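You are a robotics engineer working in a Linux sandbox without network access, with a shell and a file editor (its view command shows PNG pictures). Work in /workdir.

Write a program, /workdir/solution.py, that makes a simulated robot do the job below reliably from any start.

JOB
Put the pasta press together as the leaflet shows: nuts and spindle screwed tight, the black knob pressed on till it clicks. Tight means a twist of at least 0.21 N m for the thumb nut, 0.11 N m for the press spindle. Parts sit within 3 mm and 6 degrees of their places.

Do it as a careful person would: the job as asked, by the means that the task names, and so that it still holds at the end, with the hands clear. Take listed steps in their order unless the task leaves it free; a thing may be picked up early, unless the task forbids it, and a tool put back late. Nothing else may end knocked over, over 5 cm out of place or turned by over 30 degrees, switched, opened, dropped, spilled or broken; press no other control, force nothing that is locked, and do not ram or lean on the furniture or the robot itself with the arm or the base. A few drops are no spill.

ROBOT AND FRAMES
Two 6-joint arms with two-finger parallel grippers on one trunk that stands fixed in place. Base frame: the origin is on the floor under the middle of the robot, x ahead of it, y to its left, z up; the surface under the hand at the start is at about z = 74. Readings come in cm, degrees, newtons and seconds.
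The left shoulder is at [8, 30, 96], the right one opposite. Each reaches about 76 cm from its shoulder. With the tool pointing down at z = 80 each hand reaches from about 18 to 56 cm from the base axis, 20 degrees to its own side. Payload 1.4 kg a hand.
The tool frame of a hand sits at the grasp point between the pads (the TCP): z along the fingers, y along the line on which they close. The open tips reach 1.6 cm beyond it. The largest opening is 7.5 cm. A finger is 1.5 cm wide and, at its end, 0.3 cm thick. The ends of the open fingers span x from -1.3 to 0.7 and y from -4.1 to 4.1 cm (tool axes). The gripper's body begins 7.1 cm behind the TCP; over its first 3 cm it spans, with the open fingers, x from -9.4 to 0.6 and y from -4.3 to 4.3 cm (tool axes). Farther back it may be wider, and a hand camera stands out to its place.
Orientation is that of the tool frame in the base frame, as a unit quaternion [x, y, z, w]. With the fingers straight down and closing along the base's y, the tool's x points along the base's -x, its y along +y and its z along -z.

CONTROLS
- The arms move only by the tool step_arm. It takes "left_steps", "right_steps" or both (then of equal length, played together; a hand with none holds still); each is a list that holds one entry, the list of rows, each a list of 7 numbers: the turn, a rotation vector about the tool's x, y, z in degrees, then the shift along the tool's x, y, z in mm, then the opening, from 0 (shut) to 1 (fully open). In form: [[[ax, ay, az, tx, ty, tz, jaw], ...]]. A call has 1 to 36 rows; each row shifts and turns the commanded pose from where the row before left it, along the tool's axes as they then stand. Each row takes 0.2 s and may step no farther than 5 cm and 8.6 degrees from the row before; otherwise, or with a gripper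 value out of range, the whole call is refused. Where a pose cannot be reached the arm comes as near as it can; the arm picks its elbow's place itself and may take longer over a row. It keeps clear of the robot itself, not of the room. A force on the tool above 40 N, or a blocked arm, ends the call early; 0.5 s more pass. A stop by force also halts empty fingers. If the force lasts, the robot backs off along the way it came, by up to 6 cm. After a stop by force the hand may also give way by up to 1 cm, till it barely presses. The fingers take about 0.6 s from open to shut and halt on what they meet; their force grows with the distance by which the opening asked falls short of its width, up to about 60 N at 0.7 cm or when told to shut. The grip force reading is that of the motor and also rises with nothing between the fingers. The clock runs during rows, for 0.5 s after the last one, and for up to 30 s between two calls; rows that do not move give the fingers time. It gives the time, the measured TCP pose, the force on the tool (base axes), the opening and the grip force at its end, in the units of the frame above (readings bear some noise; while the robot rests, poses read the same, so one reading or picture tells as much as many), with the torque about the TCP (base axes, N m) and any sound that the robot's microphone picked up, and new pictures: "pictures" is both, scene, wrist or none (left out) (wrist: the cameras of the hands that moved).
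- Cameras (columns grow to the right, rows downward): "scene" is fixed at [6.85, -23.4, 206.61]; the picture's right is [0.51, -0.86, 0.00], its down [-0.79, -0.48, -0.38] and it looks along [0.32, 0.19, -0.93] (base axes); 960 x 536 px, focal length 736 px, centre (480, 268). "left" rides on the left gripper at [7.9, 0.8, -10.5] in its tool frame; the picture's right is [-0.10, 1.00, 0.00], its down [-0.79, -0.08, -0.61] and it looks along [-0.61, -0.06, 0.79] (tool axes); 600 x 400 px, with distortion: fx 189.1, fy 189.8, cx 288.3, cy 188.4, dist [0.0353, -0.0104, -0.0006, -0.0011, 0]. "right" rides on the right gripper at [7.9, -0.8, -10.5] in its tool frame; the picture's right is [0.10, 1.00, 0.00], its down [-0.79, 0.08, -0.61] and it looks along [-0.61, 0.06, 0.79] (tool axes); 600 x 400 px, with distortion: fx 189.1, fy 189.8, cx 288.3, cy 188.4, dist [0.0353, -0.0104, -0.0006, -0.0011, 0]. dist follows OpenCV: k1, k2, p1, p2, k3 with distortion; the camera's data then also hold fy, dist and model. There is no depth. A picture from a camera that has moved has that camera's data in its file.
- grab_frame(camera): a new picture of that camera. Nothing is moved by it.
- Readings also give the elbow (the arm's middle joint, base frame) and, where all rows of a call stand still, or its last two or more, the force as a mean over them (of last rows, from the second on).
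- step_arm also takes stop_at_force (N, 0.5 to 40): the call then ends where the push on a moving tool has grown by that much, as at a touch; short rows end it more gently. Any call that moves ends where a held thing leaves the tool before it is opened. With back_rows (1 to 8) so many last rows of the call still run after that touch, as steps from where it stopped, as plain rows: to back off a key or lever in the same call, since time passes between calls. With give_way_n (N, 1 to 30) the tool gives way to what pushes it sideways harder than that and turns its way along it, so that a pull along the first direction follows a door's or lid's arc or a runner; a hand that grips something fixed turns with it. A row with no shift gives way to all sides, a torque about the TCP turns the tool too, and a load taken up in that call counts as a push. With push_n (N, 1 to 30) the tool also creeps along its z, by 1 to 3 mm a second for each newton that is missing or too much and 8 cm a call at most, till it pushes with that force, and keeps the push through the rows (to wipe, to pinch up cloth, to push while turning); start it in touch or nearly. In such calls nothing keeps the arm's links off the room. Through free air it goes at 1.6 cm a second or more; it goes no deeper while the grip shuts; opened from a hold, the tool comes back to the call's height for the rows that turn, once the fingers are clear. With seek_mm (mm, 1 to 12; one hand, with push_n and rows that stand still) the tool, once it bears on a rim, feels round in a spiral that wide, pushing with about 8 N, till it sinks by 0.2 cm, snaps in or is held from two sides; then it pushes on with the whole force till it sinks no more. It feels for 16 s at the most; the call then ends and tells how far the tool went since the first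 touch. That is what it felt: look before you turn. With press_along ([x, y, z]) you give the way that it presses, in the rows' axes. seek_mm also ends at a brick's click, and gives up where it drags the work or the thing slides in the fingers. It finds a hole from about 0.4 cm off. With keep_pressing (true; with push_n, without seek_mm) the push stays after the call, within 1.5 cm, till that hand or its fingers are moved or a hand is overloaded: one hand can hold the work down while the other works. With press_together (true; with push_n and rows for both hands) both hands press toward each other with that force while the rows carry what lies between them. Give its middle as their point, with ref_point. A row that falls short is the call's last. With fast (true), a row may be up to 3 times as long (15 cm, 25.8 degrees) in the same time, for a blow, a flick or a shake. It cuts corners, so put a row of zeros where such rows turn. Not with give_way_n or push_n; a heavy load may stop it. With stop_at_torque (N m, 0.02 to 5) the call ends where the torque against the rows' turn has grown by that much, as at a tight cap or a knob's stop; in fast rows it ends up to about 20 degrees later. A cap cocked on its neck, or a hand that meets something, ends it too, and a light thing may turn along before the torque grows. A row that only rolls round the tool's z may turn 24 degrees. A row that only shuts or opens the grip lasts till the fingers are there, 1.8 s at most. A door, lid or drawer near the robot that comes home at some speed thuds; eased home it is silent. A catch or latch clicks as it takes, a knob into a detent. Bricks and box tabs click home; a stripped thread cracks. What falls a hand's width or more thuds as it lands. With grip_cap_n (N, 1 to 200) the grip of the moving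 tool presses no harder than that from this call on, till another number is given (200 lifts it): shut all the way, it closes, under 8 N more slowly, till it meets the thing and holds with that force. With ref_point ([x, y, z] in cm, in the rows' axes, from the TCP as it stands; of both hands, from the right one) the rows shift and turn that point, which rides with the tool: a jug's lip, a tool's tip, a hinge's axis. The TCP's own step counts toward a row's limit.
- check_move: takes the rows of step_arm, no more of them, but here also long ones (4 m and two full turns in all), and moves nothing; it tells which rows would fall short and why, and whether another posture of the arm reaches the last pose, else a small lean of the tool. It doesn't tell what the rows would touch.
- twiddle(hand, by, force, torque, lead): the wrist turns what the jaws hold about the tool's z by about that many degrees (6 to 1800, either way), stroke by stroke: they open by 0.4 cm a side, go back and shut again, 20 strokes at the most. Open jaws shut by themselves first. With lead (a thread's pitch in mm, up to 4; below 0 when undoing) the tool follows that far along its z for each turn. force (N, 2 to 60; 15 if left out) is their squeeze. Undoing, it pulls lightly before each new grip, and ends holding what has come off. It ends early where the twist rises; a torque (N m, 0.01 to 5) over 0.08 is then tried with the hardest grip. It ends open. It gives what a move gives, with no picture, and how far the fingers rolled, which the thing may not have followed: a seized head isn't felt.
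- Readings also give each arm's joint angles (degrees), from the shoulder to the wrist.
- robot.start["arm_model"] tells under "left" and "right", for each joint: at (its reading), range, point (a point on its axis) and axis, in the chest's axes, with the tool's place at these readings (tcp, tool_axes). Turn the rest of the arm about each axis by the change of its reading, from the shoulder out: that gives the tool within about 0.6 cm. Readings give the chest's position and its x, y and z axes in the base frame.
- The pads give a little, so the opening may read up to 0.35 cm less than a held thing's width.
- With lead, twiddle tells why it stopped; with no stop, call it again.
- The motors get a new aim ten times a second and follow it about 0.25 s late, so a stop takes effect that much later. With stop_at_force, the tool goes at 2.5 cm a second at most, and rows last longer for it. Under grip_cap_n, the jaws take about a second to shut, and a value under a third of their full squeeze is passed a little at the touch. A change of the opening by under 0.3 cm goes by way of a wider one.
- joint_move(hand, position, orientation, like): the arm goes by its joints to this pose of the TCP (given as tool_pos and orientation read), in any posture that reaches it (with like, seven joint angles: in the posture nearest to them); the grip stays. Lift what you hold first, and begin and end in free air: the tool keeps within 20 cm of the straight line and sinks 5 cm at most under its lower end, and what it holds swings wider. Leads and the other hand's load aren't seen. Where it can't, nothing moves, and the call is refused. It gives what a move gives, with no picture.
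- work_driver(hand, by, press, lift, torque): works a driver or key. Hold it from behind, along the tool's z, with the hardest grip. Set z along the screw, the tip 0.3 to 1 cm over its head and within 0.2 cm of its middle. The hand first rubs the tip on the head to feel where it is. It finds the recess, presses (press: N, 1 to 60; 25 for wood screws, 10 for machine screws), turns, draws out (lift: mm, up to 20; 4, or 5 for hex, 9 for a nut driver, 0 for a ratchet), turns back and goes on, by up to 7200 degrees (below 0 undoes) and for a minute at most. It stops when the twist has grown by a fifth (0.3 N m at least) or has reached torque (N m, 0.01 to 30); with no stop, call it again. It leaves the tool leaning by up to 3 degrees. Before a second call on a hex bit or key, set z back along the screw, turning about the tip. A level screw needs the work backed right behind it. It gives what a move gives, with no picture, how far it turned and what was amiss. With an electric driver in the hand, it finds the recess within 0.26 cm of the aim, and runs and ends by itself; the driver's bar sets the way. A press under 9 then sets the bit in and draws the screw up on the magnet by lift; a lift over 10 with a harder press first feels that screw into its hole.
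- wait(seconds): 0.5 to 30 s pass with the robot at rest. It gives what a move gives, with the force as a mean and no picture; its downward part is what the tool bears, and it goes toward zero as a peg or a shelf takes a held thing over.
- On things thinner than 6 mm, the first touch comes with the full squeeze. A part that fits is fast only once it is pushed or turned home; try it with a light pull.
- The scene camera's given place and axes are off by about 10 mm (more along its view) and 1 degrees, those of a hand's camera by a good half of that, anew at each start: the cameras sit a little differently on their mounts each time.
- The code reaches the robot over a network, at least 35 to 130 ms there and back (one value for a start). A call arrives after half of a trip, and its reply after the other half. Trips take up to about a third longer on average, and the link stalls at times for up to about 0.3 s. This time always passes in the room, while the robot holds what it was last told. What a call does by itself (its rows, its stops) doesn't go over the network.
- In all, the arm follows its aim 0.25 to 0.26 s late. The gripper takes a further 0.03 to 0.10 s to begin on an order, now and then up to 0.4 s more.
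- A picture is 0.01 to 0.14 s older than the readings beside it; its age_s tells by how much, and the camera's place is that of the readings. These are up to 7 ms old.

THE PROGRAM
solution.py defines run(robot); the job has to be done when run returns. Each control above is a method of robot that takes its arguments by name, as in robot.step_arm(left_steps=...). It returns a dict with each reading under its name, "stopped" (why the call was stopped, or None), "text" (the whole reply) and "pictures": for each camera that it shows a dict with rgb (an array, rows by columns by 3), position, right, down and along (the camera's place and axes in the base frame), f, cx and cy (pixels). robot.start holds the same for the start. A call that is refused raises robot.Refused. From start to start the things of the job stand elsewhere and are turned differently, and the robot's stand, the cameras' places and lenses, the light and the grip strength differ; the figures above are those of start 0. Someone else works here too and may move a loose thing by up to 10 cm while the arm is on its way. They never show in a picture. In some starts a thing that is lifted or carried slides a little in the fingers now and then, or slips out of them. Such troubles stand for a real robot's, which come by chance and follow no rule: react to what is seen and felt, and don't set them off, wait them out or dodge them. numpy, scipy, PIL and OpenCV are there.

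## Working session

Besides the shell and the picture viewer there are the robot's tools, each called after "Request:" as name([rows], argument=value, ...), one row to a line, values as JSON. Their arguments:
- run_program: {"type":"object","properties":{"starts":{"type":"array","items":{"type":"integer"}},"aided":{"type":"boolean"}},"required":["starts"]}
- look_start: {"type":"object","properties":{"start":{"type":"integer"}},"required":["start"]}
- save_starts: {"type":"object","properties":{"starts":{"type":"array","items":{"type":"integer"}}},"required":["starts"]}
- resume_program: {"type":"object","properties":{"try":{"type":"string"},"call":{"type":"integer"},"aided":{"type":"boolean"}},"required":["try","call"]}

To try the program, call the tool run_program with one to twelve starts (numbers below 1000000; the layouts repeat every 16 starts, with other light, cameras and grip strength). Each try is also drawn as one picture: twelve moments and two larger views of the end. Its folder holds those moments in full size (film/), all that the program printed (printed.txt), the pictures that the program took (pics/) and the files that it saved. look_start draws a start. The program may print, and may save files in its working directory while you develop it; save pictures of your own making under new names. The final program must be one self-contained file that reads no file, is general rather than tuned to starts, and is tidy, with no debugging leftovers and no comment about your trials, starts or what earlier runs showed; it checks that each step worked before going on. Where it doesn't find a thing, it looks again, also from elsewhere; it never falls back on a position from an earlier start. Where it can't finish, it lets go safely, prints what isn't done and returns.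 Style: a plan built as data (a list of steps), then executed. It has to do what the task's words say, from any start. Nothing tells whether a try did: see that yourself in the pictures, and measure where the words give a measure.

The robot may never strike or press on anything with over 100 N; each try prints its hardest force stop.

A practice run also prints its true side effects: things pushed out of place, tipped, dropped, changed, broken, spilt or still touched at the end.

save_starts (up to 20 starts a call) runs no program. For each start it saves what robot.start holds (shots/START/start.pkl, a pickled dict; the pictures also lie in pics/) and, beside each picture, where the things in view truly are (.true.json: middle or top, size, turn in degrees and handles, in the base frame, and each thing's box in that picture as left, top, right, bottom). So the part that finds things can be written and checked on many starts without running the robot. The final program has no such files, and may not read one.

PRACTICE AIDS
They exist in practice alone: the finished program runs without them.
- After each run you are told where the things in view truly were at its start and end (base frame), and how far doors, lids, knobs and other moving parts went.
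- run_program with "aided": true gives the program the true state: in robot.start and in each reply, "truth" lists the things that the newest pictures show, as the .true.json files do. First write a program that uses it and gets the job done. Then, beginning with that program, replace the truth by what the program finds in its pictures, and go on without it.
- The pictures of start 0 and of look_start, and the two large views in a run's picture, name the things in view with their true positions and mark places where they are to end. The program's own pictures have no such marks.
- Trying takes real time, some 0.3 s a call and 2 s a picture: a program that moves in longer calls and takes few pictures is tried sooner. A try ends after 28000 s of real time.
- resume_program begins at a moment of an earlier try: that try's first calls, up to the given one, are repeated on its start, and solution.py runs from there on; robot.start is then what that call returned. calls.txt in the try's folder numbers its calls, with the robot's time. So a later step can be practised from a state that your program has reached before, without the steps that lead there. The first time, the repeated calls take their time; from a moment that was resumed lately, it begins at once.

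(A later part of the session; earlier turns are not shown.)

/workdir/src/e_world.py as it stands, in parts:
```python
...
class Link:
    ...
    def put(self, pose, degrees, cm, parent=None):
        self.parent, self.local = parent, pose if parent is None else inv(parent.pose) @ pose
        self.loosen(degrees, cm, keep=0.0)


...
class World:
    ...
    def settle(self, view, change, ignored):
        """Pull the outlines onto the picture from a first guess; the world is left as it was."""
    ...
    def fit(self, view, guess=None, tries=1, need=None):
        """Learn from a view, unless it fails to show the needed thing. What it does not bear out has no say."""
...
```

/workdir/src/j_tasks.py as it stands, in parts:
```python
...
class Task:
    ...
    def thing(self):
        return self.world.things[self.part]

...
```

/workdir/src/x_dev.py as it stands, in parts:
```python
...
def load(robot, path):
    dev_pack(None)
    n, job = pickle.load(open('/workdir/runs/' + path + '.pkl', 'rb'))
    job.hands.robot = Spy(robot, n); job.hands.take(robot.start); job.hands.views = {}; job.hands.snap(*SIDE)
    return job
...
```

```bash
cd /workdir && cat src/i_eyes.py src/k_run.py src/x_dev.py src/x_run.py build.py
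```

```text
from h_hands import *  # build:drop

# Places for the left hand, mirrored for the right one: position, heading and lean.
LOOKOUTS = [((32, 23, 96), -12, 0), ((44, 17, 95.5), -15, 18), ((44, 28, 95), 5, 15)]
FURTHER_LOOKOUTS = [((57, 26, 97), -30, 15), ((50, 38, 96), 10, 10), ((35, 36, 96), 10, -5), ((34, 15, 98), -35, -5)]
REST = ((36, 30, 96), 0, 15)


def station(hand, position, heading, lean):
    x, y, z = position
    return tool_pose((x, -SIDE[hand] * y - 3, z), -SIDE[hand] * heading, lean)


class Eyes:
    """Finds the things with the hands' cameras and keeps track of them."""

    def __init__(self, hands):
        self.hands, self.world = hands, hands.world

    def survey(self, shift):
        """Find the base, the leaflet and the parts, from high above them all."""
        world, hands = self.world, self.hands
        views = list(hands.views.values())
        for lookout in LOOKOUTS:
            for hand in SIDE:
                hands.follow(hand, [inverse(hand, shifted(station(hand, *lookout), shift))])
                hands.jaw[hand] = max(hands.jaw[hand] - 3.5, NEARLY_SHUT)
            views += hands.snap(*SIDE)
        found = find_base(world, views[:2] + views[4:6]) or find_base(world, views)
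        hands.take(hands.reply)
        if not found:
            raise Trouble("the base of the press is not in sight")
        self.refit(views)
        for score, pose in scan(world, views[2:6], "leaflet's foot", turned(np.eye(4), 60, 3), 2.0)[:1]:
            world.things["leaflet"].known = score > 0.4
            world.things["leaflet"].put(pose, 0, 0)
        self.find_missing(views)

    def refit(self, views):
        for view in views:
            self.world.recall(view)
            self.world.fit(view)
        self.hands.take(self.hands.reply)

    def missing(self):
        return [thing for thing in self.world.loose() if not thing.known]

    def find_missing(self, views):
        things = self.world.things
        for thing in self.missing():
            upright = frame(p=STAND_FLOOR * UP * (thing.kind == "spindle"))
            if find_thing(self.world, views, thing, turned(upright, TURN_PERIOD.get(thing.kind, 0), 8)) and thing.kind == "spindle":
                things["stand"].known = True
                things["stand"].put(frame(p=thing.pose[:3, 3] * [1, 1, 0]), (0, 0, 10), (0.2, 0.2, 0))
            note("  find", thing.kind, thing.known, thing.pose[:3, 3], getattr(thing, "debug", ""))  # dev
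        left, right = things["left nut"], things["right nut"]
        if right.known and not left.mounted and (not left.known or left.pose[1, 3] < right.pose[1, 3]):
            things.update({"left nut": right, "right nut": left})
        self.refit(views)

    def search(self):
        """Go over the table for the parts whose places are not known, from more and more sides."""
        views = []
        for lookouts in (LOOKOUTS, FURTHER_LOOKOUTS):
            if not self.missing():
                return
            for hand in SIDE:
                self.park(hand)
                self.hands.jaw[hand] = NEARLY_SHUT
            for lookout in lookouts:
                for hand in SIDE:
                    with suppress(Trouble):
                        self.hands.travel(hand, shifted(self.world.trunk.pose @ station(hand, *lookout), self.world.random.uniform(-1, 1, 3)))
                views += self.look(*SIDE)
            self.find_missing(views)

    def look(self, *hands):
        """Take new pictures and learn from them."""
        for thing in self.world.known():
            if thing.parent is not None:
                thing.loosen(0.7, 0.06)
            elif thing.kind in WEIGHT:
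                thing.loosen((0, 0, 0.5), np.array([1, 1, 0]) * (0.02 if thing.mounted else 0.04))
        views = self.hands.snap(*hands)
        for view in views:
            self.world.fit(view)
            for thing in self.world.held(view.arm.hand):
                if not view.confirms(thing):
                    thing.loosen(8.0, 0.5)
                    self.world.fit(view, tries=5, need=thing)
                    note("  SLID?", view.support[thing])  # dev
        dev_look(self, views)  # dev
        return views

    def check_around(self, hand, thing):
        """See that a part and its neighbours still are where they were."""
        view, = self.look(hand)
        for other in self.world.loose():
            if other.known and np.linalg.norm(other.pose[:3, 3] - thing.pose[:3, 3]) < 25:
                other.known = view.confirms(other) if other is thing else not view.refutes(other)
                if not other.known:
                    raise Trouble(f"the {other.kind} is not seen where it was")

    def observe(self, hand, middle, kind, work):
        """Place a hand to watch, from the side, what the other one does at a point in the given poses."""
        corners = box(*zip(SKIN[kind].min(0) - 1, SKIN[kind].max(0) + 1), ROOM).corners
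        targets = np.vstack([middle + corners, [(0, 0, 6), (-5, -8, 1), (-5, 8, 1)]])
        eyes = [(middle + turn("z", a) @ [-r, 0, up], abs(np.sin(np.radians(a - heading_of(work[0])))) - r / 15)
                for a in SIDE[hand] * np.arange(0, 91, 15) for r, up in ((17, 7), (21, 8), (25, 9), (29, 9), (34, 9))]
        self.hands.jaw[hand] = NEARLY_SHUT
        space = Space(self.world, self.world.arms[hand], 0, other_poses=work + [self.world.arms[OTHER[hand]].tool.pose])
        self.hands.travel(hand, viewpoint(self.world, space, self.hands.views[hand].picture, targets, eyes))

    def inspect(self, hand, point):
        """Place a hand to look steeply down on a point."""
        eyes = [(point + turn("z", a) @ [-r, 0, up], -r / 8 - up / 30)
                for a in SIDE[hand] * np.array([0, 30, 60]) for r in (3, 6, 9) for up in (16, 19, 23)]
        space = Space(self.world, self.world.arms[hand], self.hands.jaw[hand])
        self.hands.travel(hand, viewpoint(self.world, space, self.hands.views[hand].picture, point + square(1, 1), eyes))

    def park(self, hand):
        rest = self.world.trunk.pose @ station(hand, *REST)
        if np.linalg.norm(rest[:3, 3] - self.world.arms[hand].tool.pose[:3, 3]) > 2:
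            self.hands.travel(hand, rest)
from j_tasks import *  # build:drop

# Heights are those of a part's foot above the table: where it meets its place, where it is let go, and where it rests.
Place = namedtuple("Place", "y entry stop seat tip", defaults=[0])
Thread = namedtuple("Thread", "hand y seat pitch twist")
Step = namedtuple("Step", "words task part spec", defaults=[None, None])

LEFT_POST = Thread("left", POST_Y, seat=16.0, pitch=0.125, twist=0.21)
RIGHT_POST = Thread("right", -POST_Y, seat=16.0, pitch=0.125, twist=0.21)
BUSH = Thread("right", 0, seat=11.42, pitch=0.2, twist=0.11)

# The yoke rocks on the barrel, so neither nut is tightened before both are down.
PLAN = [
    Step("find the base and the parts", Survey),
    Step("lay the die in the base", SetDown, "die", Place(0, entry=6.0, stop=5.35, seat=4.97, tip=10)),
    Step("stand the barrel over the die", SetDown, "barrel", Place(0, entry=6.95, stop=5.65, seat=5.7)),
    Step("put the piston in the barrel", SetDown, "piston", Place(0, entry=14.15, stop=10.8, seat=7.0)),
    Step("slide the yoke over the posts", SetDown, "yoke", Place(0, entry=POST_TOP, stop=14.15, seat=14.2)),
    Step("set the left nut on its post", SetDown, "left nut", Place(POST_Y, entry=POST_TOP, stop=16.6, seat=16.73)),
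    Step("run the left nut down", RunDown, "left nut", LEFT_POST),
    Step("set the right nut on its post", SetDown, "right nut", Place(-POST_Y, entry=POST_TOP, stop=16.6, seat=16.73)),
    Step("tighten the right nut", Tighten, "right nut", RIGHT_POST),
    Step("tighten the left nut", Tighten, "left nut", LEFT_POST),
    Step("try the right nut again", Tighten, "right nut", RIGHT_POST),
    Step("set the spindle in the yoke", SetDown, "spindle", Place(0, entry=16.35, stop=12.5, seat=12.58)),
    Step("tighten the spindle", Tighten, "spindle", BUSH),
    Step("put the wheel on the spindle", KeyOn, "wheel", Place(0, entry=22.4, stop=18.9, seat=19.0)),
    Step("press the knob on", PressOn, "knob", Place(0, entry=22.4, stop=21.3, seat=21.4)),
    Step("take the hands away", StandClear),
]
THINGS = ["base", "leaflet", "yoke", "wheel", "die", "piston", "barrel", "spindle", "stand", "knob", "left nut", "right nut"]
ATTEMPTS = 6


def accomplish(task, words):
    for _ in range(ATTEMPTS):
        try:
            task.do()
            return True
        except Trouble as trouble:
            print(f"Trouble in the step '{words}': {trouble}.")
            note("TROUBLE", trouble)  # dev
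    return False


def run(robot):
    eyes = Eyes(Hands(robot, World(THINGS)))
    for index, step in enumerate(PLAN):
        task = step.task(eyes, step)
        if not accomplish(task, step.words):
            for retreat in (task.abandon, StandClear(eyes, step).do):
                with suppress(Trouble):
                    retreat()
            print("Not done: " + "; ".join(later.words for later in PLAN[index:]) + ".")
            return
    print("The pasta press is put together.")
import pickle, time
np.set_printoptions(precision=2, suppress=True, linewidth=220)
CALLS = open('calls.pkl', 'wb')
KEEP = False
LOG = open('log.txt', 'w')
def note(*a):
    print(*[round(float(x), 2) if isinstance(x, float) else x for x in a], file=LOG, flush=True)
def overlay(w, v, name, k=2, extra=()):
    b, l = w.scene(v.arm); pic = v.picture
    o = Outline(pic, v.arm.camera.pose, b, range(len(l))); off, q = o.match(pic, np.full(len(o.body), 1.0))
    im = cv2.resize(np.clip(pic.rgb, 0, 255).astype(np.uint8)[..., ::-1], None, fx=k, fy=k, interpolation=cv2.INTER_CUBIC).copy()
    for i, p in enumerate(o.pixel):
        c = (0, 255, 0) if (q[i] > 0.1 and abs(off[i]) < 1) else (255, 255, 0) if q[i] > 0.1 else (255, 0, 255)
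        cv2.circle(im, tuple(int(x) for x in ((p + .5) * k - .5) * 16), 8, c, -1, cv2.LINE_AA, 4)
    cv2.imwrite(name + '.jpg', im[::-1, ::-1], [cv2.IMWRITE_JPEG_QUALITY, 92])
TRUE = {'die': 'pasta die', 'barrel': 'press barrel', 'piston': 'press piston', 'yoke': 'press yoke', 'wheel': 'hand wheel', 'nut': 'thumb nut', 'spindle': 'press spindle', 'knob': 'spindle knob'}
class Spy:
    def __init__(self, robot, n=0):
        self.r, self.n, self.start, self.Refused = robot, n, robot.start, robot.Refused
    def __getattr__(self, name):
        def call(**kw):
            self.n += 1
            r = getattr(self.r, name)(**kw)
            pickle.dump((self.n, kw, {k: v for k, v in r.items() if k != 'pictures'}), CALLS); CALLS.flush()
            extra = [l for l in r['text'].split('\n') if not l.startswith(('time_s', 'left_', 'right_', 'chest', 'left joints', 'right joints', 'stops so far'))]
            opts = {k: v for k, v in kw.items() if not k.endswith('_steps') and k not in ('pictures', 'press_along')}
            if (extra and 'pictures' not in kw) or r['stopped'] or 'heard' in r['text']:
                h = 'left' if 'left_steps' in kw else 'right'
                note(f'  #{self.n}', opts, '|'.join(extra)[:400], 'F', r[h + '_contact_force'], 'M', r[h + '_ft_torque'], 'op', r[h + '_opening'])
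            return r
        return call
def dev_look(job, views):
    n = job.hands.robot.n; th = job.world.things.get(getattr(job, 'part', None))
    for v in views: overlay(job.world, v, f'o{n:04d}{v.arm.hand[0]}')
    if KEEP: dev_pack(None);pickle.dump((job.world,{v.arm.hand:job.hands.reply['pictures'][v.arm.hand] for v in views},job.hands.reply.get('truth')),open(f'v{n:04d}.pkl','wb'))
    if th is None: return
    P = th.pose
    T = [(np.r_[np.subtract(t['centre'][:2], (50, -5 * round(job.world.trunk.pose[1, 3] / 5 + 50 * job.world.trunk.pose[1, 0] / 5))), t['foot_top_z'][0] - 74], t['tilt'], t['yaw']) for t in job.hands.reply.get('truth', []) if t['name'] == TRUE[th.kind]]
    t = min(T, key=lambda t: np.linalg.norm(t[0] - P[:3, 3])) if T else ()
    note(f'  #{n} look', th.kind, P[:3, 3], np.degrees(P[:2, 2]).round(1), round(azimuth(P[:3, 0])) if th.kind in TURN_PERIOD else '', *['%d/%d' % v.support.get(th, (0, 0)) for v in views], 'base', *['%d/%d' % v.support[job.world.things['base']] for v in views], 'true', *t)
def save(job, name):
    r, v = job.hands.robot, job.hands.views
    job.hands.robot = None; job.hands.views = None
    pickle.dump((r.n, dev_pack(job)), open(name + '.pkl', 'wb')); job.hands.robot = r; job.hands.views = v
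    note('SAVED', name, 'call', r.n, 't', job.hands.reply['time_s'])
def dev_pack(job):
    import sys, types
    m = sys.modules.setdefault(Eyes.__module__, types.ModuleType(Eyes.__module__))
    for k, c in list(globals().items()):
        if isinstance(c, type): setattr(m, k, c)
    return job
def load(robot, path):
    dev_pack(None)
    n, job = pickle.load(open('/workdir/runs/' + path + '.pkl', 'rb'))
    job.hands.robot = Spy(robot, n); job.hands.take(robot.start); job.hands.views = {}; job.hands.snap(*SIDE)
    return job
def dev_key(task, by):
    tw = task.twist_felt(); task.hands.snap(task.hand)
    note('  play', by, tw, heading_of(task.arm.tool.pose), [(t['name'], t['yaw']) for t in task.hands.reply.get('truth', []) if t['name'] in ('hand wheel', 'press spindle')])
def dev_run(eyes, first=0, last=99):
    for index, step in list(enumerate(PLAN))[first:last]:
        task = step.task(eyes, step); note('==', index, step.words)
        eyes.part = step.part
        ok = accomplish(task, step.words)
        save(eyes, f's{index + 1}' if ok else 'failed')
        if not ok:
            for retreat in (task.abandon, StandClear(eyes, step).do):
                with suppress(Trouble):
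                    retreat()
            print('FAILED', step.words); return
    print('done')
def run(robot):
    dev_run(Eyes(Hands(Spy(robot), World(THINGS))))
"""python build.py [extra.py ...]: joins src/[a-w]_*.py (and the extras) into solution.py"""
import glob,sys,re
files=sorted(glob.glob('src/[a-w]_*.py'))+sys.argv[1:]
dev=len(sys.argv)>1
imports,body=[],[]
for f in files:
    lines=[]
    for l in open(f).read().split('\n'):
        if l.endswith('# build:drop') or (l.endswith('# dev') and not dev): continue
        if re.match(r'(import|from) \w',l):
            if l not in imports: imports.append(l)
            continue
        lines.append(l)
    body.append('\n'.join(lines).strip('\n'))
head=open('src/header.txt').read() if glob.glob('src/header.txt') else ''
open('solution.py','w').write(head+'\n'.join(sorted(imports,key=lambda l:(l.split()[1].split('.')[0] in('cv2','numpy','scipy'),l.startswith('from'),l)))+'\n\n'+'\n\n\n'.join(body)+'\n')
compile(open('solution.py').read(),'solution.py','exec')
```

```bash
cd /workdir && cat src/j_tasks.py
```

```text
from i_eyes import *  # build:drop
from collections import namedtuple

# Where a part is pinched above its foot, its width there, and the height that the fingers have to pass.
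Grip = namedtuple("Grip", "height width top")
GRIPS = {"die": Grip(1.8, 4.6, 2.0), "barrel": Grip(7.3, 5.6, 8.5), "piston": Grip(3.6, 2.2, 4.2),
         "yoke": Grip(1.4, 3.6, 2.2), "nut": Grip(1.4, 3.0, 1.6), "spindle": Grip(6.6, 2.8, 8.0),
         "wheel": Grip(2.1, 2.9, 2.3), "knob": Grip(1.4, 2.2, 2.1)}


class Task:
    """The work of one step. `do` raises Trouble where something fails, and may then be called again."""

    def __init__(self, eyes, step):
        self.eyes, self.hands, self.world = eyes, eyes.hands, eyes.world
        self.part, self.spec, self.hand = step.part, step.spec, None

    @property
    def thing(self):
        return self.world.things[self.part]

    @property
    def grip(self):
        return GRIPS[self.thing.kind]

    @property
    def arm(self):
        return self.world.arms[self.hand]

    @property
    def height(self):
        return self.thing.pose[2, 3]

    def spot(self, z):
        return np.array([0.0, self.spec.y, z])

    def glide(self, *poses, **options):
        return self.hands.glide(self.hand, *poses, **options)

    def look(self):
        return self.eyes.look(OTHER[self.hand], self.hand)

    def shut(self):
        """Shut the fingers and see that the part is between them."""
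        self.hands.set_jaw(self.hand, 0.0)
        if not -0.55 < self.arm.opening - self.grip.width < 0.3:
            note("  opening", self.arm.opening)  # dev
            self.hands.set_jaw(self.hand, self.grip.width + 1.2)
            raise Trouble(f"the fingers missed the {self.part}")

    def twist_felt(self):
        """The torque with which the part resists a clockwise turn about its axis, in N m."""
        force, torque = (self.hands.reply[self.hand + name] for name in ("_contact_force", "_ft_torque"))
        return torque[2] + np.cross((self.arm.tool.pose[:3, 3] - self.spot(0)) / 100, force)[2]

    def abandon(self):
        """Leave nothing in the fingers."""


class Survey(Task):
    shift = np.zeros(3)

    def do(self):
        shift, self.shift = self.shift, self.world.random.uniform((-4, -3, 0), (2, 3, 4))
        self.eyes.survey(shift)


class StandClear(Task):
    def do(self):
        for hand in SIDE:
            if self.world.arms[hand].tied:
                self.eyes.park(hand)


class SetDown(Task):
    """Picks a part up and lowers it into its place."""
    heading, offset, origin = 0.0, np.zeros(3), None

    def do(self):
        if self.thing.parent is None:
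            if self.origin is not None and self.rests_in_place():
                return
            self.eyes.search()
            if not self.thing.known:
                raise Trouble(f"the {self.part} is nowhere in sight")
            self.pick()
        self.carry()
        for _ in range(3):
            self.steer(self.spec.entry + 0.5)
            if self.enter(0.65):
                break
        else:
            raise Trouble(f"the {self.part} does not go in")
        self.lower()
        self.release()
        if not self.rests_in_place():
            raise Trouble(f"the {self.part} does not rest in its place")

    def placing_headings(self, bearing):
        if self.spec.stop < POST_TOP - 6:
            return [0]
        return [-90, 90] if self.thing.kind == "yoke" else bearing + np.arange(-70, 71, 10)

    def grips(self, hand):
        """The ways in which a hand can take and place the part: cost, hand, lean and the two headings."""
        thing, grip, spec, arm = self.thing, self.grip, self.spec, self.world.arms[hand]

        def best(point, headings, lean, space, rise):
            options = []
            for heading in headings:
                poses = [pinch_pose(point + up * UP, heading, lean) for up in (0, rise / 2, rise)]
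                margin = min(joint_margin(arm.joints_for(pose)) for pose in poses)
                if margin > 2 and (gap := min(space.clearance(pose) for pose in poses)) > -0.28:
                    options.append((0.7 / (gap + 0.3) + 10 / margin + abs(wrap(heading - arm.bearing(point))) / 200, heading))
            return min(options, default=(np.inf, 0))

        here, there = apply(thing.pose, grip.height * UP), self.spot(spec.stop + grip.height)
        headings = heading_of(thing.pose) + np.array([-90, 90]) if thing.kind == "yoke" else arm.bearing(here) + np.arange(-80, 81, 5)
        wide, narrow = (Space(self.world, arm, opening, [thing], []) for opening in (self.gape(), grip.width + 0.6))
        for lean in range(15, 56, 5):
            place = best(there, self.placing_headings(arm.bearing(there)), lean + spec.tip, narrow, spec.entry - spec.stop + 2.5)
            if place[0] < np.inf and (pick := best(here, headings, lean, wide, 4))[0] < np.inf:
                yield pick[0] + place[0] + lean / 40, hand, lean, pick[1], place[1]

    def over_its_place(self):
        return np.linalg.norm((self.thing.pose[:3, 3] - self.spot(0))[:2]) < 1.5 and self.height > 3

    def gape(self):
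        return min(self.grip.width + (0.9 if self.over_its_place() else 2.0), FULL_OPENING)

    def pick(self):
        hands, thing, grip = self.hands, self.thing, self.grip
        nearer = "left" if thing.pose[1, 3] > 0 else "right"
        options = list(self.grips(nearer))
        if not options or min(options)[0] > 5:
            options += self.grips(OTHER[nearer])
        if not options:
            thing.known = False
            raise Trouble(f"no hand has room to take the {self.part}")
        _, self.hand, lean, heading, self.heading = min(options)
        note("  grip", *min(options))  # dev
        yaw, above = heading_of(thing.pose), grip.top - grip.height

        def aim(up):
            veer = wrap(heading_of(thing.pose) - yaw) if thing.kind == "yoke" else 0
            return pinch_pose(apply(thing.pose, grip.height * UP) + up * UP, heading + veer, lean)

        self.eyes.park(OTHER[self.hand])
        hands.jaw[self.hand] = self.gape()
        hands.travel(self.hand, aim(above + 3.5))
        for up in (above + 1.6, 0):
            self.eyes.check_around(self.hand, thing)
            self.glide(aim(up), pace=0.4)
        for _ in range(2):
            self.eyes.look(self.hand)
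            if np.linalg.norm(aim(0)[:3, 3] - self.arm.tool.pose[:3, 3]) < 0.16:
                break
            hands.sink_to(self.hand, aim(0))
        note("  pick error", untwist(inv(aim(0)) @ self.arm.tool.pose) * [57, 57, 57, 10, 10, 10])  # dev
        self.shut()
        self.origin = self.arm.tool.pose
        hands.hold(self.hand, thing)
        self.glide(shifted(self.origin, (4.5 if thing.kind == "spindle" else 3) * UP), pace=0.6)
        self.eyes.look(self.hand)

    def carrying_pose(self, z, turned_by=0.0):
        """The tool pose that holds the part upright over its place, with its foot at this height."""
        local, level = self.thing.local, turn("z", self.heading + turned_by) @ DOWN
        axis = level @ local[:3, 2]
        R = turn("y", -self.spec.tip) @ rot(unit(np.cross(axis, UP)) * np.arccos(np.clip(axis[2], -1, 1))) @ level
        if self.thing.kind == "yoke":
            R = turn("z", -wrap(azimuth(R @ local[:3, 0]), 180)) @ R
        return frame(R, self.spot(z) + self.offset - R @ local[:3, 3])

    def work_poses(self):
        return [self.carrying_pose(z) for z in (self.spec.stop, self.spec.entry + 3)]

    def draw_out(self):
        if self.over_its_place() and self.height < self.spec.entry + 1:
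            self.glide(shifted(self.arm.tool.pose, (self.spec.entry + 1.5 - self.height) * UP), pace=0.3, quiver=0.4)

    def carry(self):
        self.draw_out()
        self.offset = np.zeros(3)
        self.eyes.observe(OTHER[self.hand], self.spot(self.spec.entry), self.thing.kind, self.work_poses())
        self.hands.travel(self.hand, self.carrying_pose(self.spec.entry + 1.7))
        self.thing.loosen(3.0, 0.25)

    def steer(self, z):
        """Bring the part to a height over its place, watched by both hands' cameras."""

        def there(within):
            miss = self.spot(z) - self.thing.pose[:3, 3]
            return np.linalg.norm(miss[:2]) < within and abs(miss[2]) < 0.3

        for within in (0.06, 0.06, 0.08, 0.1, 0.12):
            self.look()
            if there(within):
                return
            for _ in range(3):
                self.hands.sink_to(self.hand, self.carrying_pose(z))
                if there(0.05):
                    break

    def enter(self, depth):
        """Lower the part till it has entered its place; where it meets a rim, feel round for the opening."""
        inside, rim = (self.carrying_pose(self.spec.entry - d) for d in (depth, 0))
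        spiral = [shifted(rim, turn("z", a) @ [0.08 + a / 3600, 0, 0]) for a in range(0, 1081, 45)]

        def entered():
            note("  enter", self.thing.pose[:3, 3], self.hands.reply[self.hand + "_contact_force"])  # dev
            return self.height < self.spec.entry - depth / 2

        self.glide(inside, pace=0.18)
        if not entered():
            self.glide(inside, pace=0.18, push=1.0, quiver=0.4)
        if not entered():
            self.glide(shifted(rim, 0.2 * UP), rim, pace=0.18)
            self.glide(*spiral, rim, inside, pace=0.12, push=3.0, quiver=0.5)
        self.look()
        return entered() and np.linalg.norm((self.spot(0) - self.thing.pose[:3, 3])[:2]) < 0.45

    def trim(self):
        """Lean the command against the part's offset from the axis."""
        self.offset = np.clip(self.offset + 0.5 * (self.spot(0) - self.thing.pose[:3, 3]) * [1, 1, 0], -0.4, 0.4)

    def lower(self):
        for push in (0, 2, 4, 6):
            self.glide(self.carrying_pose(self.spec.stop), pace=0.25, push=push, quiver=0.4 + push / 15)
            self.look()
            if self.height < self.spec.stop + 0.25:
                return
        raise Trouble(f"the {self.part} sticks on its way down")

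    def release(self):
        self.glide(self.arm.tool.pose, push=WEIGHT[self.thing.kind], quiver=0.4)
        self.thing.put(self.thing.pose, 2.0, 0.15)
        self.hands.set_jaw(self.hand, self.arm.opening + 0.9)
        self.glide(shifted(self.arm.tool.pose, 3 * UP))

    def rests_in_place(self):
        """Whether the cameras show the part on its seat. If it is caught higher up, that is where it is known to be."""
        thing, spec = self.thing, self.spec
        level = turn("z", heading_of(thing.pose))
        for from_above in (False, True)[thing.kind == "piston":]:
            thing.known = True
            thing.put(frame(level, self.spot(spec.seat)), 2.0, 0.15)
            if from_above:
                self.eyes.inspect(self.hand, self.spot(spec.seat + self.grip.top))
            views = self.look()
            seen = thing.pose
            if (any(view.confirms(thing) for view in views) and seen[2, 2] > np.cos(np.radians(4))
                    and np.linalg.norm(seen[:3, 3] - self.spot(spec.seat)) < 0.27):
                thing.put(frame(turn("z", heading_of(seen)), [*seen[:2, 3], spec.seat]), (0, 0, 0.5), 0.03)
                thing.mounted = True
                return True
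        find_among(self.world, views[-1], thing, [frame(level, self.spot(z)) for z in np.arange(spec.seat, spec.entry + 0.6, 0.5)])
        return False

    def abandon(self):
        """Put the part back where it was taken from."""
        if self.thing.parent is not None:
            if not (self.over_its_place() and self.height < self.spec.entry - 0.3):
                self.draw_out()
                self.hands.travel(self.hand, shifted(self.origin, 4.5 * UP))
                self.glide(self.origin, pace=0.25, quiver=0.4)
            self.release()


class KeyOn(SetDown):
    """Sets the wheel on the spindle, turned so that the hexagon takes it."""
    HEXAGON_TOP, PLAY = 21.35, 7.0

    def placing_headings(self, bearing):
        return [bearing + 35]

    def work_poses(self):
        return [self.carrying_pose(z, by) for by in (0, -40, -80) for z in (self.spec.stop, self.spec.entry + 3)]

    def lower(self):
        for by in range(0, -73, -4):
            self.trim()
            self.glide(self.carrying_pose(self.HEXAGON_TOP - 0.7, by), pace=0.12, push=1.5, quiver=0.4)
            note("  key", by, self.thing.pose[:3, 3])  # dev
            if self.height < self.HEXAGON_TOP - 0.45:
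                break
        else:
            raise Trouble("the wheel does not slip over the hexagon")
        self.heading += by
        self.offset = np.zeros(3)
        try:
            super().lower()
            self.centre()
        finally:
            self.heading -= by

    def centre(self):
        """Turn on till the hexagon's flanks bear, and back to the middle of the play."""
        for by in range(-2, -21, -2):
            self.glide(self.carrying_pose(self.spec.stop, by), pace=0.25)
            dev_key(self, by)  # dev
            if self.twist_felt() > 0.25:
                break
        self.glide(self.carrying_pose(self.spec.stop, wrap(heading_of(self.arm.tool.pose) - self.heading) + self.PLAY), pace=0.25)


class PressOn(SetDown):
    """Presses the knob on till it clicks."""

    def pick(self):
        super().pick()
        self.hands.heard = ""

    def lower(self):
        for push in (3, 6, 10, 14, 18):
            self.trim()
            self.glide(self.carrying_pose(self.spec.stop), pace=0.18, push=push, quiver=0.4)
            if push >= 10 and re.search("snap|click", self.hands.heard):
                return
        raise Trouble("the knob does not click")


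class RunDown(Task):
    """Turns a part down its thread, stroke by stroke, to just above its seat."""
    LEAN, STROKE, SHORT_OF_SEAT = 40, 120, 0.035

    def do(self):
        self.hand = self.spec.hand
        first, last = self.sweep()
        self.approach(first, last)
        for count in range(1, 31):
            self.shut()
            try:
                self.stroke(last)
            finally:
                self.glide(self.arm.tool.pose)
                self.hands.set_jaw(self.hand, self.grip.width + 1.2)
            self.glide(*map(self.holding_pose, np.linspace(first + wrap(heading_of(self.arm.tool.pose) - first), first, 12)))
            if count % 3 == 1 or self.gap() < self.spec.pitch:
                self.watch()
            self.glide(self.holding_pose(first), pace=0.2)
            if self.finished():
                self.glide(self.holding_pose(first, 3))
                return
        raise Trouble(f"the {self.part} does not come to its seat")

    def gap(self):
        return self.height - self.spec.seat

    def finished(self):
        return self.gap() < self.SHORT_OF_SEAT + 0.01

    def holding_pose(self, heading, up=0.0):
        return pinch_pose(self.thing.pose[:3, 3] + (self.grip.height + up) * UP, heading, self.LEAN)

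    def sweep(self):
        """The headings between which the hand can swing round the part."""
        space = Space(self.world, self.arm, self.grip.width + 1.2, [self.thing], [])

        def end(way):
            heading = self.arm.bearing(self.spot(0))
            for _ in range(self.STROKE // 10):
                poses = [self.holding_pose(heading + 5 * way, up) for up in (-self.gap(), 0, 3)]
                if any(joint_margin(self.arm.joints_for(pose)) < 4 or space.clearance(pose) < 0.05 for pose in poses):
                    break
                heading += 5 * way
            return heading

        note("  sweep", end(1), end(-1))  # dev
        return end(1), end(-1)

    def approach(self, first, last):
        work = [self.holding_pose(heading, up) for heading in np.linspace(first, last, 6) for up in (0, 3)]
        self.eyes.observe(OTHER[self.hand], self.spot(POST_TOP), self.thing.kind, work)
        self.hands.jaw[self.hand] = self.grip.width + 1.6
        self.hands.travel(self.hand, self.holding_pose(first, 3))
        for up in (1, 0):
            self.watch()
            self.glide(self.holding_pose(first, up), pace=0.3)

    def watch(self):
        """See how far down the thread the part has come."""
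        if not any(view.confirms(self.thing) for view in self.look()):
            self.thing.loosen(0, (0.05, 0.05, 0.3))
            self.look()

    def free_turn(self):
        """The degrees by which the part can turn before it comes near its seat."""
        return (self.gap() - self.SHORT_OF_SEAT) / self.spec.pitch * 360

    def swing(self, degrees):
        """Carry the gripped part clockwise round its axis. Returns the torque with which it then resists."""
        start, axis, pitch = self.arm.tool.pose, frame(p=self.thing.pose[:3, 3]), self.spec.pitch
        poses = [axis @ frame(turn("z", -a), -pitch * a / 360 * UP) @ inv(axis) @ start
                 for a in np.linspace(0, degrees, 2 + int(abs(degrees) / 10))[1:]]
        self.glide(*poses, pace=0.6, push=1.0, stop_at_torque=0.7)
        turns = wrap(heading_of(start) - heading_of(self.arm.tool.pose)) / 360
        self.thing.local = shifted(self.thing.local, -pitch * turns * UP)
        self.thing.loosen(0, (0, 0, 0.6 * pitch * abs(turns)))
        return self.twist_felt()

    def stroke(self, last):
        degrees = min(wrap(heading_of(self.arm.tool.pose) - last), max(self.free_turn(), 0))
        self.hands.drag[self.hand].append(self.swing(degrees))


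class Tighten(RunDown):
    """Turns a part down its thread till the twist on its seat is well above what is asked."""
    NIBBLE, MARGIN, tight = 5.0, 0.11, False

    def finished(self):
        return self.tight

    def stroke(self, last):
        drag, firm = self.hands.drag[self.hand], 0
        felt = []  # dev
        for _ in range(50):
            left = wrap(heading_of(self.arm.tool.pose) - last)
            if firm == 2 or left < (0 if firm else self.NIBBLE):
                break
            torque = self.swing(self.NIBBLE if firm else max(self.NIBBLE, min(left, self.free_turn())))
            felt.append(torque)  # dev
            firm = firm + 1 if torque - np.median(drag) > self.spec.twist + self.MARGIN else 0
            if self.free_turn() > 90:
                drag.append(torque)
        note("  stroke", self.height, np.median(drag), np.array(felt))  # dev
        if firm == 2 and self.gap() > 0.2:
            self.swing(-min(60, self.STROKE - left))
            raise Trouble(f"the {self.part} binds above its seat")
        self.tight = firm == 2
```

```bash
cd /workdir && cat src/b_shapes.py src/d_picture.py; ls tmp old runs; cat tmp/lg.sh tmp/off.py tmp/sub.py
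```

```text
from a_geom import *  # build:drop
from scipy.spatial import ConvexHull

ROOM, GREEN, RED, BRASS, WHITE, BLACK, STEEL, POST, RIM, HOLLOW, BLOCK, PAPER, HIDDEN = range(13)


class Lathe:
    """A solid of revolution. Its profile of (radius, height) runs up the outside."""

    def __init__(self, profile, paint, at=(0.0, 0.0)):
        self.profile = np.array(profile, float)
        self.paint = np.broadcast_to(paint, len(profile) - 1)
        self.at = np.array([at[0], at[1], 0.0])
        low, high = self.profile[:, 1].min(), self.profile[:, 1].max()
        self.centre = self.at + UP * (low + high) / 2
        self.radius = np.hypot(self.profile[:, 0].max(), (high - low) / 2)

    def faces(self):
        return zip(self.profile[:-1], self.profile[1:], self.paint)

    def hit(self, eye, rays):
        """Distance along each ray to the solid, and the paint that is met."""
        o = eye - self.at
        best, paint = np.full(len(rays), np.inf), np.zeros(len(rays), int)
        with np.errstate(all="ignore"):
            for (r0, z0), (r1, z1), colour in self.faces():
                if z0 == z1:
                    t = (z0 - o[2]) / rays[:, 2]
                    r = np.hypot(o[0] + t * rays[:, 0], o[1] + t * rays[:, 1])
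                    found = [(t, (r - r0) * (r - r1) <= 0)]
                else:
                    slope = (r1 - r0) / (z1 - z0)
                    e, k = r0 + slope * (o[2] - z0), slope * rays[:, 2]
                    a = rays[:, 0] ** 2 + rays[:, 1] ** 2 - k * k
                    b = rays[:, :2] @ o[:2] - e * k
                    root = np.sqrt(b * b - a * (o[:2] @ o[:2] - e * e))
                    found = [(t, (o[2] + t * rays[:, 2] - z0) * (o[2] + t * rays[:, 2] - z1) <= 0)
                             for t in ((-b - root) / a, (-b + root) / a)]
                for t, inside in found:
                    nearer = inside & (t > 0) & (t < best)
                    best[nearer], paint[nearer] = t[nearer], colour
        return best, paint

    def edges(self, eye, step):
        """Points on the rims and on the outline seen from the eye, with their tangents."""
        o = eye - self.at
        for r, z in self.profile:
            if r > 0:
                a = np.linspace(0, 2 * np.pi, max(8, int(2 * np.pi * r / step)), endpoint=False)
                c, s = np.cos(a), np.sin(a)
                yield self.at + np.c_[r * c, r * s, z + 0 * a], np.c_[-s, c, 0 * a]
        for (r0, z0), (r1, z1), _ in self.faces():
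            if z1 > z0:
                c = (r0 + (r1 - r0) * (o[2] - z0) / (z1 - z0)) / max(np.hypot(o[0], o[1]), 1e-6)
                for a in np.arctan2(o[1], o[0]) + np.array([-1, 1]) * np.arccos(c) if abs(c) < 1 else ():
                    out = np.array([np.cos(a), np.sin(a), 0.0])
                    yield along(self.at + r0 * out + z0 * UP, self.at + r1 * out + z1 * UP, step)

    def distance(self, points):
        """Distance of points from the solid, below zero inside it."""
        d = points - self.at
        q = np.c_[np.hypot(d[:, 0], d[:, 1]), d[:, 2]]
        best, inside = np.full(len(q), np.inf), np.zeros(len(q), bool)
        for a, b in zip(self.profile, np.roll(self.profile, -1, 0)):
            if a[0] > 0 or b[0] > 0:
                t = np.clip((q - a) @ (b - a) / max((b - a) @ (b - a), 1e-9), 0, 1)
                best = np.minimum(best, np.linalg.norm(q - a - t[:, None] * (b - a), axis=1))
            if a[1] != b[1]:
                t = (q[:, 1] - a[1]) / (b[1] - a[1])
                inside ^= ((a[1] > q[:, 1]) != (b[1] > q[:, 1])) & (q[:, 0] < a[0] + t * (b[0] - a[0]))
        return np.where(inside, -best, best)


class Hull:
    """A convex solid, given by its corners."""

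    def __init__(self, corners, paint):
        self.corners, self.paint = np.array(corners, float), paint
        hull = ConvexHull(self.corners)
        self.planes = np.unique(hull.equations.round(6), axis=0)
        self.lines = [sorted(set(hull.simplices[i]) & set(hull.simplices[j]))
                      for i, others in enumerate(hull.neighbors) for j in others
                      if i < j and hull.equations[i, :3] @ hull.equations[j, :3] < 0.999]
        self.centre = (self.corners.min(0) + self.corners.max(0)) / 2
        self.radius = np.linalg.norm(self.corners - self.centre, axis=1).max()

    def hit(self, eye, rays):
        rate = rays @ self.planes[:, :3].T
        t = -(self.planes[:, :3] @ eye + self.planes[:, 3]) / np.where(rate == 0, 1e-12, rate)
        enter = np.where(rate < 0, t, -np.inf).max(1)
        leave = np.where(rate >= 0, t, np.inf).min(1)
        return np.where((enter < leave) & (enter > 0), enter, np.inf), np.full(len(rays), self.paint)

    def edges(self, eye, step):
        for i, j in self.lines if self.paint not in (PAPER, HIDDEN) else ():
            yield along(self.corners[i], self.corners[j], step)

    def distance(self, points):
        return (points @ self.planes[:, :3].T + self.planes[:, 3]).max(1)


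def along(a, b, step):
    n = max(1, int(np.linalg.norm(b - a) / step))
    return a + np.outer((np.arange(n) + 0.5) / n, b - a), np.tile(unit(b - a), (n, 1))


def box(x, y, z, paint, yaw=0.0):
    return Hull(np.array([(a, b, c) for a in x for b in y for c in z]) @ turn("z", yaw).T, paint)


def rod(radius, low, high, paint, at=(0.0, 0.0)):
    return Lathe([(0, low), (radius, low), (radius, high), (0, high)], paint, at)


def cast(bodies, eye, rays):
    """What each ray meets first among bodies, given as (solids, pose): distance, paint, body."""
    depth, paint, owner = np.full(len(rays), np.inf), np.zeros(len(rays), int), np.full(len(rays), -1)
    for index, (solids, pose) in enumerate(bodies):
        o, d = apply(inv(pose), eye), rays @ pose[:3, :3]
        for solid in solids:
            to = solid.centre - o
            near = np.flatnonzero(to @ to - np.maximum(d @ to, 0) ** 2 < solid.radius ** 2)
            if len(near):
                t, colour = solid.hit(o, d[near])
                first = t < depth[near]
                depth[near[first]], paint[near[first]], owner[near[first]] = t[first], colour[first], index
    return depth, paint, owner
from c_models import *  # build:drop

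TABLE_Z = 74.0
WOOD_RGB = np.array([175.0, 130.0, 85.0])
SCORED = (GREEN, RED, BRASS, WHITE, BLACK, HOLLOW)


def ramp(value, low, high):
    return np.clip((value - low) / (high - low), 0.0, 1.0)


class Picture:
    """A camera picture with its lens, its given pose and a colour score for each paint."""

    def __init__(self, data):
        self.rgb = np.asarray(data["rgb"], np.float32)
        self.focal = np.array([data["f"], data.get("fy", data["f"])], float)
        self.middle = np.array([data["cx"], data["cy"]], float) - 0.5
        self.dist = np.asarray(data["dist"] if data.get("dist") is not None else np.zeros(5), float)
        axes = Rotation.from_matrix(np.c_[data["right"], data["down"], data["along"]]).as_matrix()
        self.given = frame(axes, data["position"])
        self.size = np.array(self.rgb.shape[1::-1])
        self.grade()

    def project(self, points):
        depth = np.maximum(points[..., 2], 1e-3)
        x, y = np.clip(points[..., 0] / depth, -9, 9), np.clip(points[..., 1] / depth, -9, 9)
        (k1, k2, p1, p2, k3), (fx, fy), (cx, cy) = self.dist.tolist(), self.focal.tolist(), self.middle.tolist()
        r2 = np.minimum(x * x + y * y, 5.0)
        scale = 1 + r2 * (k1 + r2 * (k2 + r2 * k3)) + 2 * (p1 * y + p2 * x)
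        return np.stack([(x * scale + p2 * r2) * fx + cx, (y * scale + p1 * r2) * fy + cy], -1)

    def rays(self, pixels):
        flat = ((np.asarray(pixels, float) - self.middle) / self.focal).reshape(-1, 1, 2)
        flat = cv2.undistortPoints(flat, np.eye(3), self.dist).reshape(-1, 2)
        return unit(np.c_[flat, np.ones(len(flat))])

    def shows(self, pixels, margin=0.0):
        half = (self.size - 1) / 2
        return (np.abs(pixels[..., 0] - half[0]) <= half[0] - margin) & (np.abs(pixels[..., 1] - half[1]) <= half[1] - margin)

    def grade(self):
        """Balance the colours on the wooden table top and score every pixel for each paint."""
        spots = np.array([(x, y, TABLE_Z) for x in np.arange(25, 70, 1.5) for y in np.arange(-50, 42, 1.5)])
        pixels = self.project(apply(inv(self.given), spots))
        colours = sample(self.rgb, pixels[self.shows(pixels)][None])[0] if self.shows(pixels).any() else np.zeros((0, 3))
        colours = colours[(colours[:, 0] > 1.12 * colours[:, 1]) & (colours[:, 1] > 1.15 * colours[:, 2])]
        colours = colours[colours[:, 1] > 60]
        if len(colours) > 30:
            self.rgb = self.rgb * (WOOD_RGB / np.median(colours, 0)).astype(np.float32)
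        r, g, b = np.moveaxis(np.log(cv2.GaussianBlur(self.rgb, (0, 0), 0.6) + 8.0), 2, 0)
        u, v = r - g, g - b
        level = np.exp(np.maximum(r, g))
        self.score = np.zeros((HIDDEN + 1,) + self.rgb.shape[:2], np.float32)
        self.score[ROOM] = ramp(np.abs(u - 0.32), 0.2, 0.12) * ramp(np.abs(v - 0.42), 0.26, 0.15) * ramp(level, 55, 100)
        self.score[GREEN] = ramp(-u, 0.02, 0.2) * ramp(level, 170, 140)
        self.score[RED] = ramp(u - v, 0.2, 0.45) * ramp(u, 0.4, 0.6)
        self.score[BRASS] = ramp(v, 0.52, 0.68) * ramp(v - u, 0.0, 0.15)
        self.score[WHITE] = ramp(u + v, 0.45, 0.3) * ramp(level, 105, 135)
        self.score[BLACK] = ramp(level, 105, 80) * ramp(u + v, 0.7, 0.5) * ramp(u, -0.2, -0.05)
        self.score[HOLLOW] = ramp(level, 130, 80)


def sample(image, pixels):
    pixels = np.ascontiguousarray(pixels, np.float32)
    return cv2.remap(image, pixels, None, cv2.INTER_LINEAR, borderMode=cv2.BORDER_REPLICATE)


class Outline:
    """Visible points on the borders between paints, as a camera should see them."""

    def __init__(self, picture, camera, bodies, wanted):
        eye, to_camera = camera[:3, 3], inv(camera)
        parts = [(np.zeros(0, int), np.zeros((0, 3)), np.zeros((0, 3)), np.zeros((0, 3)), np.zeros(0, int))]
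        for index in wanted:
            solids, pose = bodies[index]
            o, T = apply(inv(pose), eye), to_camera @ pose
            for k, solid in enumerate(solids):
                step = 2.0 * max(np.linalg.norm(solid.centre - o), 8.0) / picture.focal[0]
                for points, tangents in solid.edges(o, step):
                    parts.append((np.full(len(points), index), points, apply(T, points), tangents @ T[:3, :3].T, np.full(len(points), k)))
        self.body, self.local, self.seen, tangents, self.solid = (np.concatenate(column) for column in zip(*parts))
        self.pixel = picture.project(self.seen)
        self.normal = unit(picture.project(self.seen + 0.01 * tangents) - self.pixel)[:, ::-1] * [1, -1]
        self.keep((self.seen[:, 2] > 2.0) & picture.shows(self.pixel, 4))
        self.inner = self.outer = np.zeros(len(self.body), int)
        self.clear = np.zeros(len(self.body), bool)
        if not len(self.body):
            return
        offsets = np.array([-2.6, -1.2, -0.15, 0.15, 1.2, 2.6])
        rays = picture.rays(self.pixel + offsets[:, None, None] * self.normal) @ camera[:3, :3].T
        depth, paint, owner = (a.reshape(len(offsets), -1) for a in cast(bodies, eye, rays))
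        distance = np.linalg.norm(self.seen, axis=1)
        flip = np.where(owner[2] == owner[3], np.abs(depth[3] - distance) < np.abs(depth[2] - distance),
                        owner[3] == self.body)
        self.normal[flip] *= -1
        depth, paint, owner = (np.where(flip, a[::-1], a) for a in (depth, paint, owner))
        self.inner, self.outer = paint[2], paint[3]
        self.clear = (paint[0] == paint[2]) & (paint[5] == paint[3])
        self.keep((owner[2] == self.body) & (np.abs(depth[2] - distance) < 0.03 * distance)
                  & (depth[3] > 0.985 * distance) & (paint[2] != paint[3]) & (paint[1] == paint[2])
                  & (paint[4] == paint[3]) & (paint != HIDDEN).all(0) & ((paint[2] != WHITE) | (paint[3] != PAPER)))
        self.keep(np.sort(np.unique(self.pixel // 2, axis=0, return_index=True)[1]))

    def keep(self, which):
        for name, value in vars(self).items():
            setattr(self, name, value[which])

    def match(self, picture, spread):
        """For each point, how far along its normal the picture has that border, and how plainly."""
        reach = np.ceil(min(3 * spread.max(), 24.0)) + 4
        s = np.arange(-reach, reach + 0.25, 0.5)
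        line = self.pixel[:, None] + s[:, None] * self.normal[:, None]
        across = self.normal[:, None, ::-1] * [1, -1]
        colour = sum(sample(picture.rgb, line + k * across) for k in (-0.8, 0, 0.8)) / 3
        cell = np.clip(np.rint(line).astype(int), 0, picture.size - 1)
        first, second = (picture.score[paint[:, None], cell[..., 1], cell[..., 0]] for paint in (self.inner, self.outer))
        before, after = (lambda a: a[:, :-8]), (lambda a: a[:, 8:])
        jump = after(colour) - before(colour)
        slope = cv2.sepFilter2D(colour, -1, np.array([-1, -2, -1.7, 0, 1.7, 2, 1]) / 8.7, np.ones(1))[:, 4:-4]
        strength = np.maximum((slope * unit(jump)).sum(2), 0)
        fit = np.maximum(before(first) - after(first), after(second) - before(second))
        plain = ~np.isin(self.inner, SCORED) & ~np.isin(self.outer, SCORED)
        fit = np.where(plain[:, None], 0.5, fit)
        quality = np.maximum(fit, 0) * strength / (strength + 6.0)
        peak = np.zeros(strength.shape, bool)
        peak[:, 1:-1] = (strength[:, 1:-1] >= strength[:, :-2]) & (strength[:, 1:-1] > strength[:, 2:])
        s = s[4:-4]
        merit = peak * quality * np.sqrt(strength) * np.exp(-0.25 * (s / spread[:, None]) ** 2) * (np.abs(s) <= 3 * spread[:, None])
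        rows, at = np.arange(len(merit)), np.clip(merit.argmax(1), 1, len(s) - 2)
        a, b, c = ((slope[rows, at + k] * unit(jump[rows, at])).sum(1) for k in (-1, 0, 1))
        offset = s[at] + 0.5 * np.clip(0.5 * (a - c) / np.minimum(a - 2 * b + c, -1e-6), -1, 1)
        return offset, np.where(merit[rows, at] > 0, quality[rows, at], 0.0)

    def leverage(self, picture):
        """Pixels along the normal for a turn and a shift of each point in the camera's frame."""
        pull = np.stack([((picture.project(self.seen + 1e-3 * axis) - self.pixel) * self.normal).sum(1)
                         for axis in np.eye(3)], 1) / 1e-3
        return np.c_[np.cross(self.seen, pull), pull]
old:
i_job.py
x_collect.py
x_dev.py
x_exp.py
x_fric.py
x_grip.py
x_run.py

runs:
002_start3
003_start0
004_start0
004_start3
004_start5
004_start7
005_start17
005_start18
005_start20
005_start22
005_start24
005_start25
005_start26
005_start27
005_start28
005_start29
005_start30
005_start31
006_start0
006_start3
007_start0
008_start0
009_start0
010_start0
011_start0
012_start0
013_start0
013_start3
013_start5
014_start0
014_start5
015_start3
016_start0
016_start5
017_start5
018_start5
019_start5
020_start5
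021_start5
022_start5
023_start5
024_start5
025_start5
026_start5

tmp:
a.png
ba.pkl
ba.py
calls.pkl
crop.py
dev.py
k1.py
k2.py
k3.py
k4.py
leaf.png
lg.sh
log.txt
m0.png
m1.png
m2.png
m2.py
m3.png
m3.py
mont.py
o1
o2
off.py
sub.py
t1.py
t10.py
t2.py
t3.py
t4.py
t5.py
t6.py
t7.py
t8.py
t9.py
tr.py
#!/bin/bash
grep -v "^  lean\|settle\|stop_at_torque': 0.[0-9]*}  F" /workdir/runs/$1*/log.txt | sed 's/base [0-9/ ]*//;s/the torque grew.*measured one//;s/(array//;s/  */ /g' | cut -c1-200
import sys,os,pickle,types,time,subprocess
os.chdir('/workdir/tmp')
m=types.ModuleType('<run_path>');sys.modules['<run_path>']=m
src=open('/workdir/solution.py').read()
exec(compile(src,'/workdir/solution.py','exec'),m.__dict__)
m.note=lambda *a:print(*a)
globals().update({k:v for k,v in m.__dict__.items() if not k.startswith('__')})
def J(path): return pickle.load(open('/workdir/runs/'+path+'.pkl','rb'))[1]
def sub(f,a,b):
    f='/workdir/src/'+f if '/' not in f else f
    s=open(f).read();assert s.count(a)==1,(f,a,s.count(a));open(f,'w').write(s.replace(a,b))
```

```bash
cd /workdir && cat >> src/f_find.py <<'EOF'


def find_among(world, view, thing, poses):
    """Take the pose, among some, that a view bears out best, if there is one."""

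    def support(pose):
        thing.put(pose, 4.0, 0.3)
        return world.settle(view, np.zeros(len(world.cov)), ())[2][thing][0]

    thing.known = True
    thing.put(max(poses, key=support), 4.0, 0.3)
    thing.known = world.fit(view, need=thing)
EOF
python build.py src/x_dev.py src/x_run.py; ls shots shots/0 shots/0/pics; python -c "
import json;d=json.load(open('shots/0/pics/000_scene.true.json'))
for t in d['things']: print(t)"; grep -n "find leaflet\|leaflet" runs/016_start0/log.txt | head
```

```text
shots:
0
1
10
11
12
13
14
15
2
3
4
5
6
7
8
9

shots/0:
pics
start.pkl

shots/0/pics:
000_left.json
000_left.png
000_left.true.json
000_right.json
000_right.png
000_right.true.json
000_scene.json
000_scene.png
000_scene.true.json
{'name': 'pasta die', 'centre': [46.3, 8.3, 75.0], 'size': [4.6, 4.6, 2.0], 'yaw': -73.0, 'tilt': 0, 'foot_top_z': [74.0, 76.0], 'box': [441, 261, 466, 287]}
{'name': 'press barrel', 'centre': [49.3, 30.2, 78.2], 'size': [5.6, 5.6, 8.5], 'yaw': -82.0, 'tilt': 0, 'foot_top_z': [74.0, 82.5], 'box': [347, 179, 383, 221]}
{'name': 'press piston', 'centre': [48.1, 21.6, 76.1], 'size': [4.6, 4.6, 4.2], 'yaw': -118.0, 'tilt': 0, 'foot_top_z': [74.0, 78.2], 'box': [388, 220, 413, 245]}
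{'name': 'press yoke', 'centre': [35.6, -16.2, 75.1], 'size': [13.8, 3.6, 2.2], 'yaw': -106.0, 'tilt': 0, 'foot_top_z': [74.0, 76.2], 'box': [504, 353, 572, 425]}
{'name': 'hand wheel', 'centre': [62.2, -25.4, 75.1], 'size': [9.4, 9.4, 2.3], 'yaw': -97.0, 'tilt': 0, 'foot_top_z': [74.0, 76.3], 'box': [625, 272, 671, 317]}
{'name': 'thumb nut', 'centre': [59.5, -0.5, 74.8], 'size': [3.0, 3.0, 1.6], 'yaw': -76.0, 'tilt': 0, 'foot_top_z': [74.0, 75.6], 'box': [521, 233, 537, 250]}
{'name': 'thumb nut', 'centre': [51.2, -18.8, 74.8], 'size': [3.0, 3.0, 1.6], 'yaw': -97.0, 'tilt': 0, 'foot_top_z': [74.0, 75.6], 'box': [583, 316, 600, 334]}
{'name': 'press spindle', 'centre': [48.5, -38.0, 80.3], 'size': [2.8, 2.8, 11.0], 'yaw': -90.0, 'tilt': 0, 'foot_top_z': [74.8, 85.8], 'box': [683, 374, 698, 394]}
{'name': 'spindle knob', 'centre': [51.8, 15.3, 75.0], 'size': [2.2, 2.2, 2.1], 'yaw': -99.0, 'tilt': 0, 'foot_top_z': [74.0, 76.1], 'box': [433, 227, 444, 241]}
{'name': 'leaflet', 'centre': [74.7, 5.3, 87.3], 'size': [42.0, 19.3, 26.5], 'yaw': -95.0, 'tilt': 0, 'foot_top_z': [74.0, 100.5], 'box': [431, 13, 678, 264]}
```

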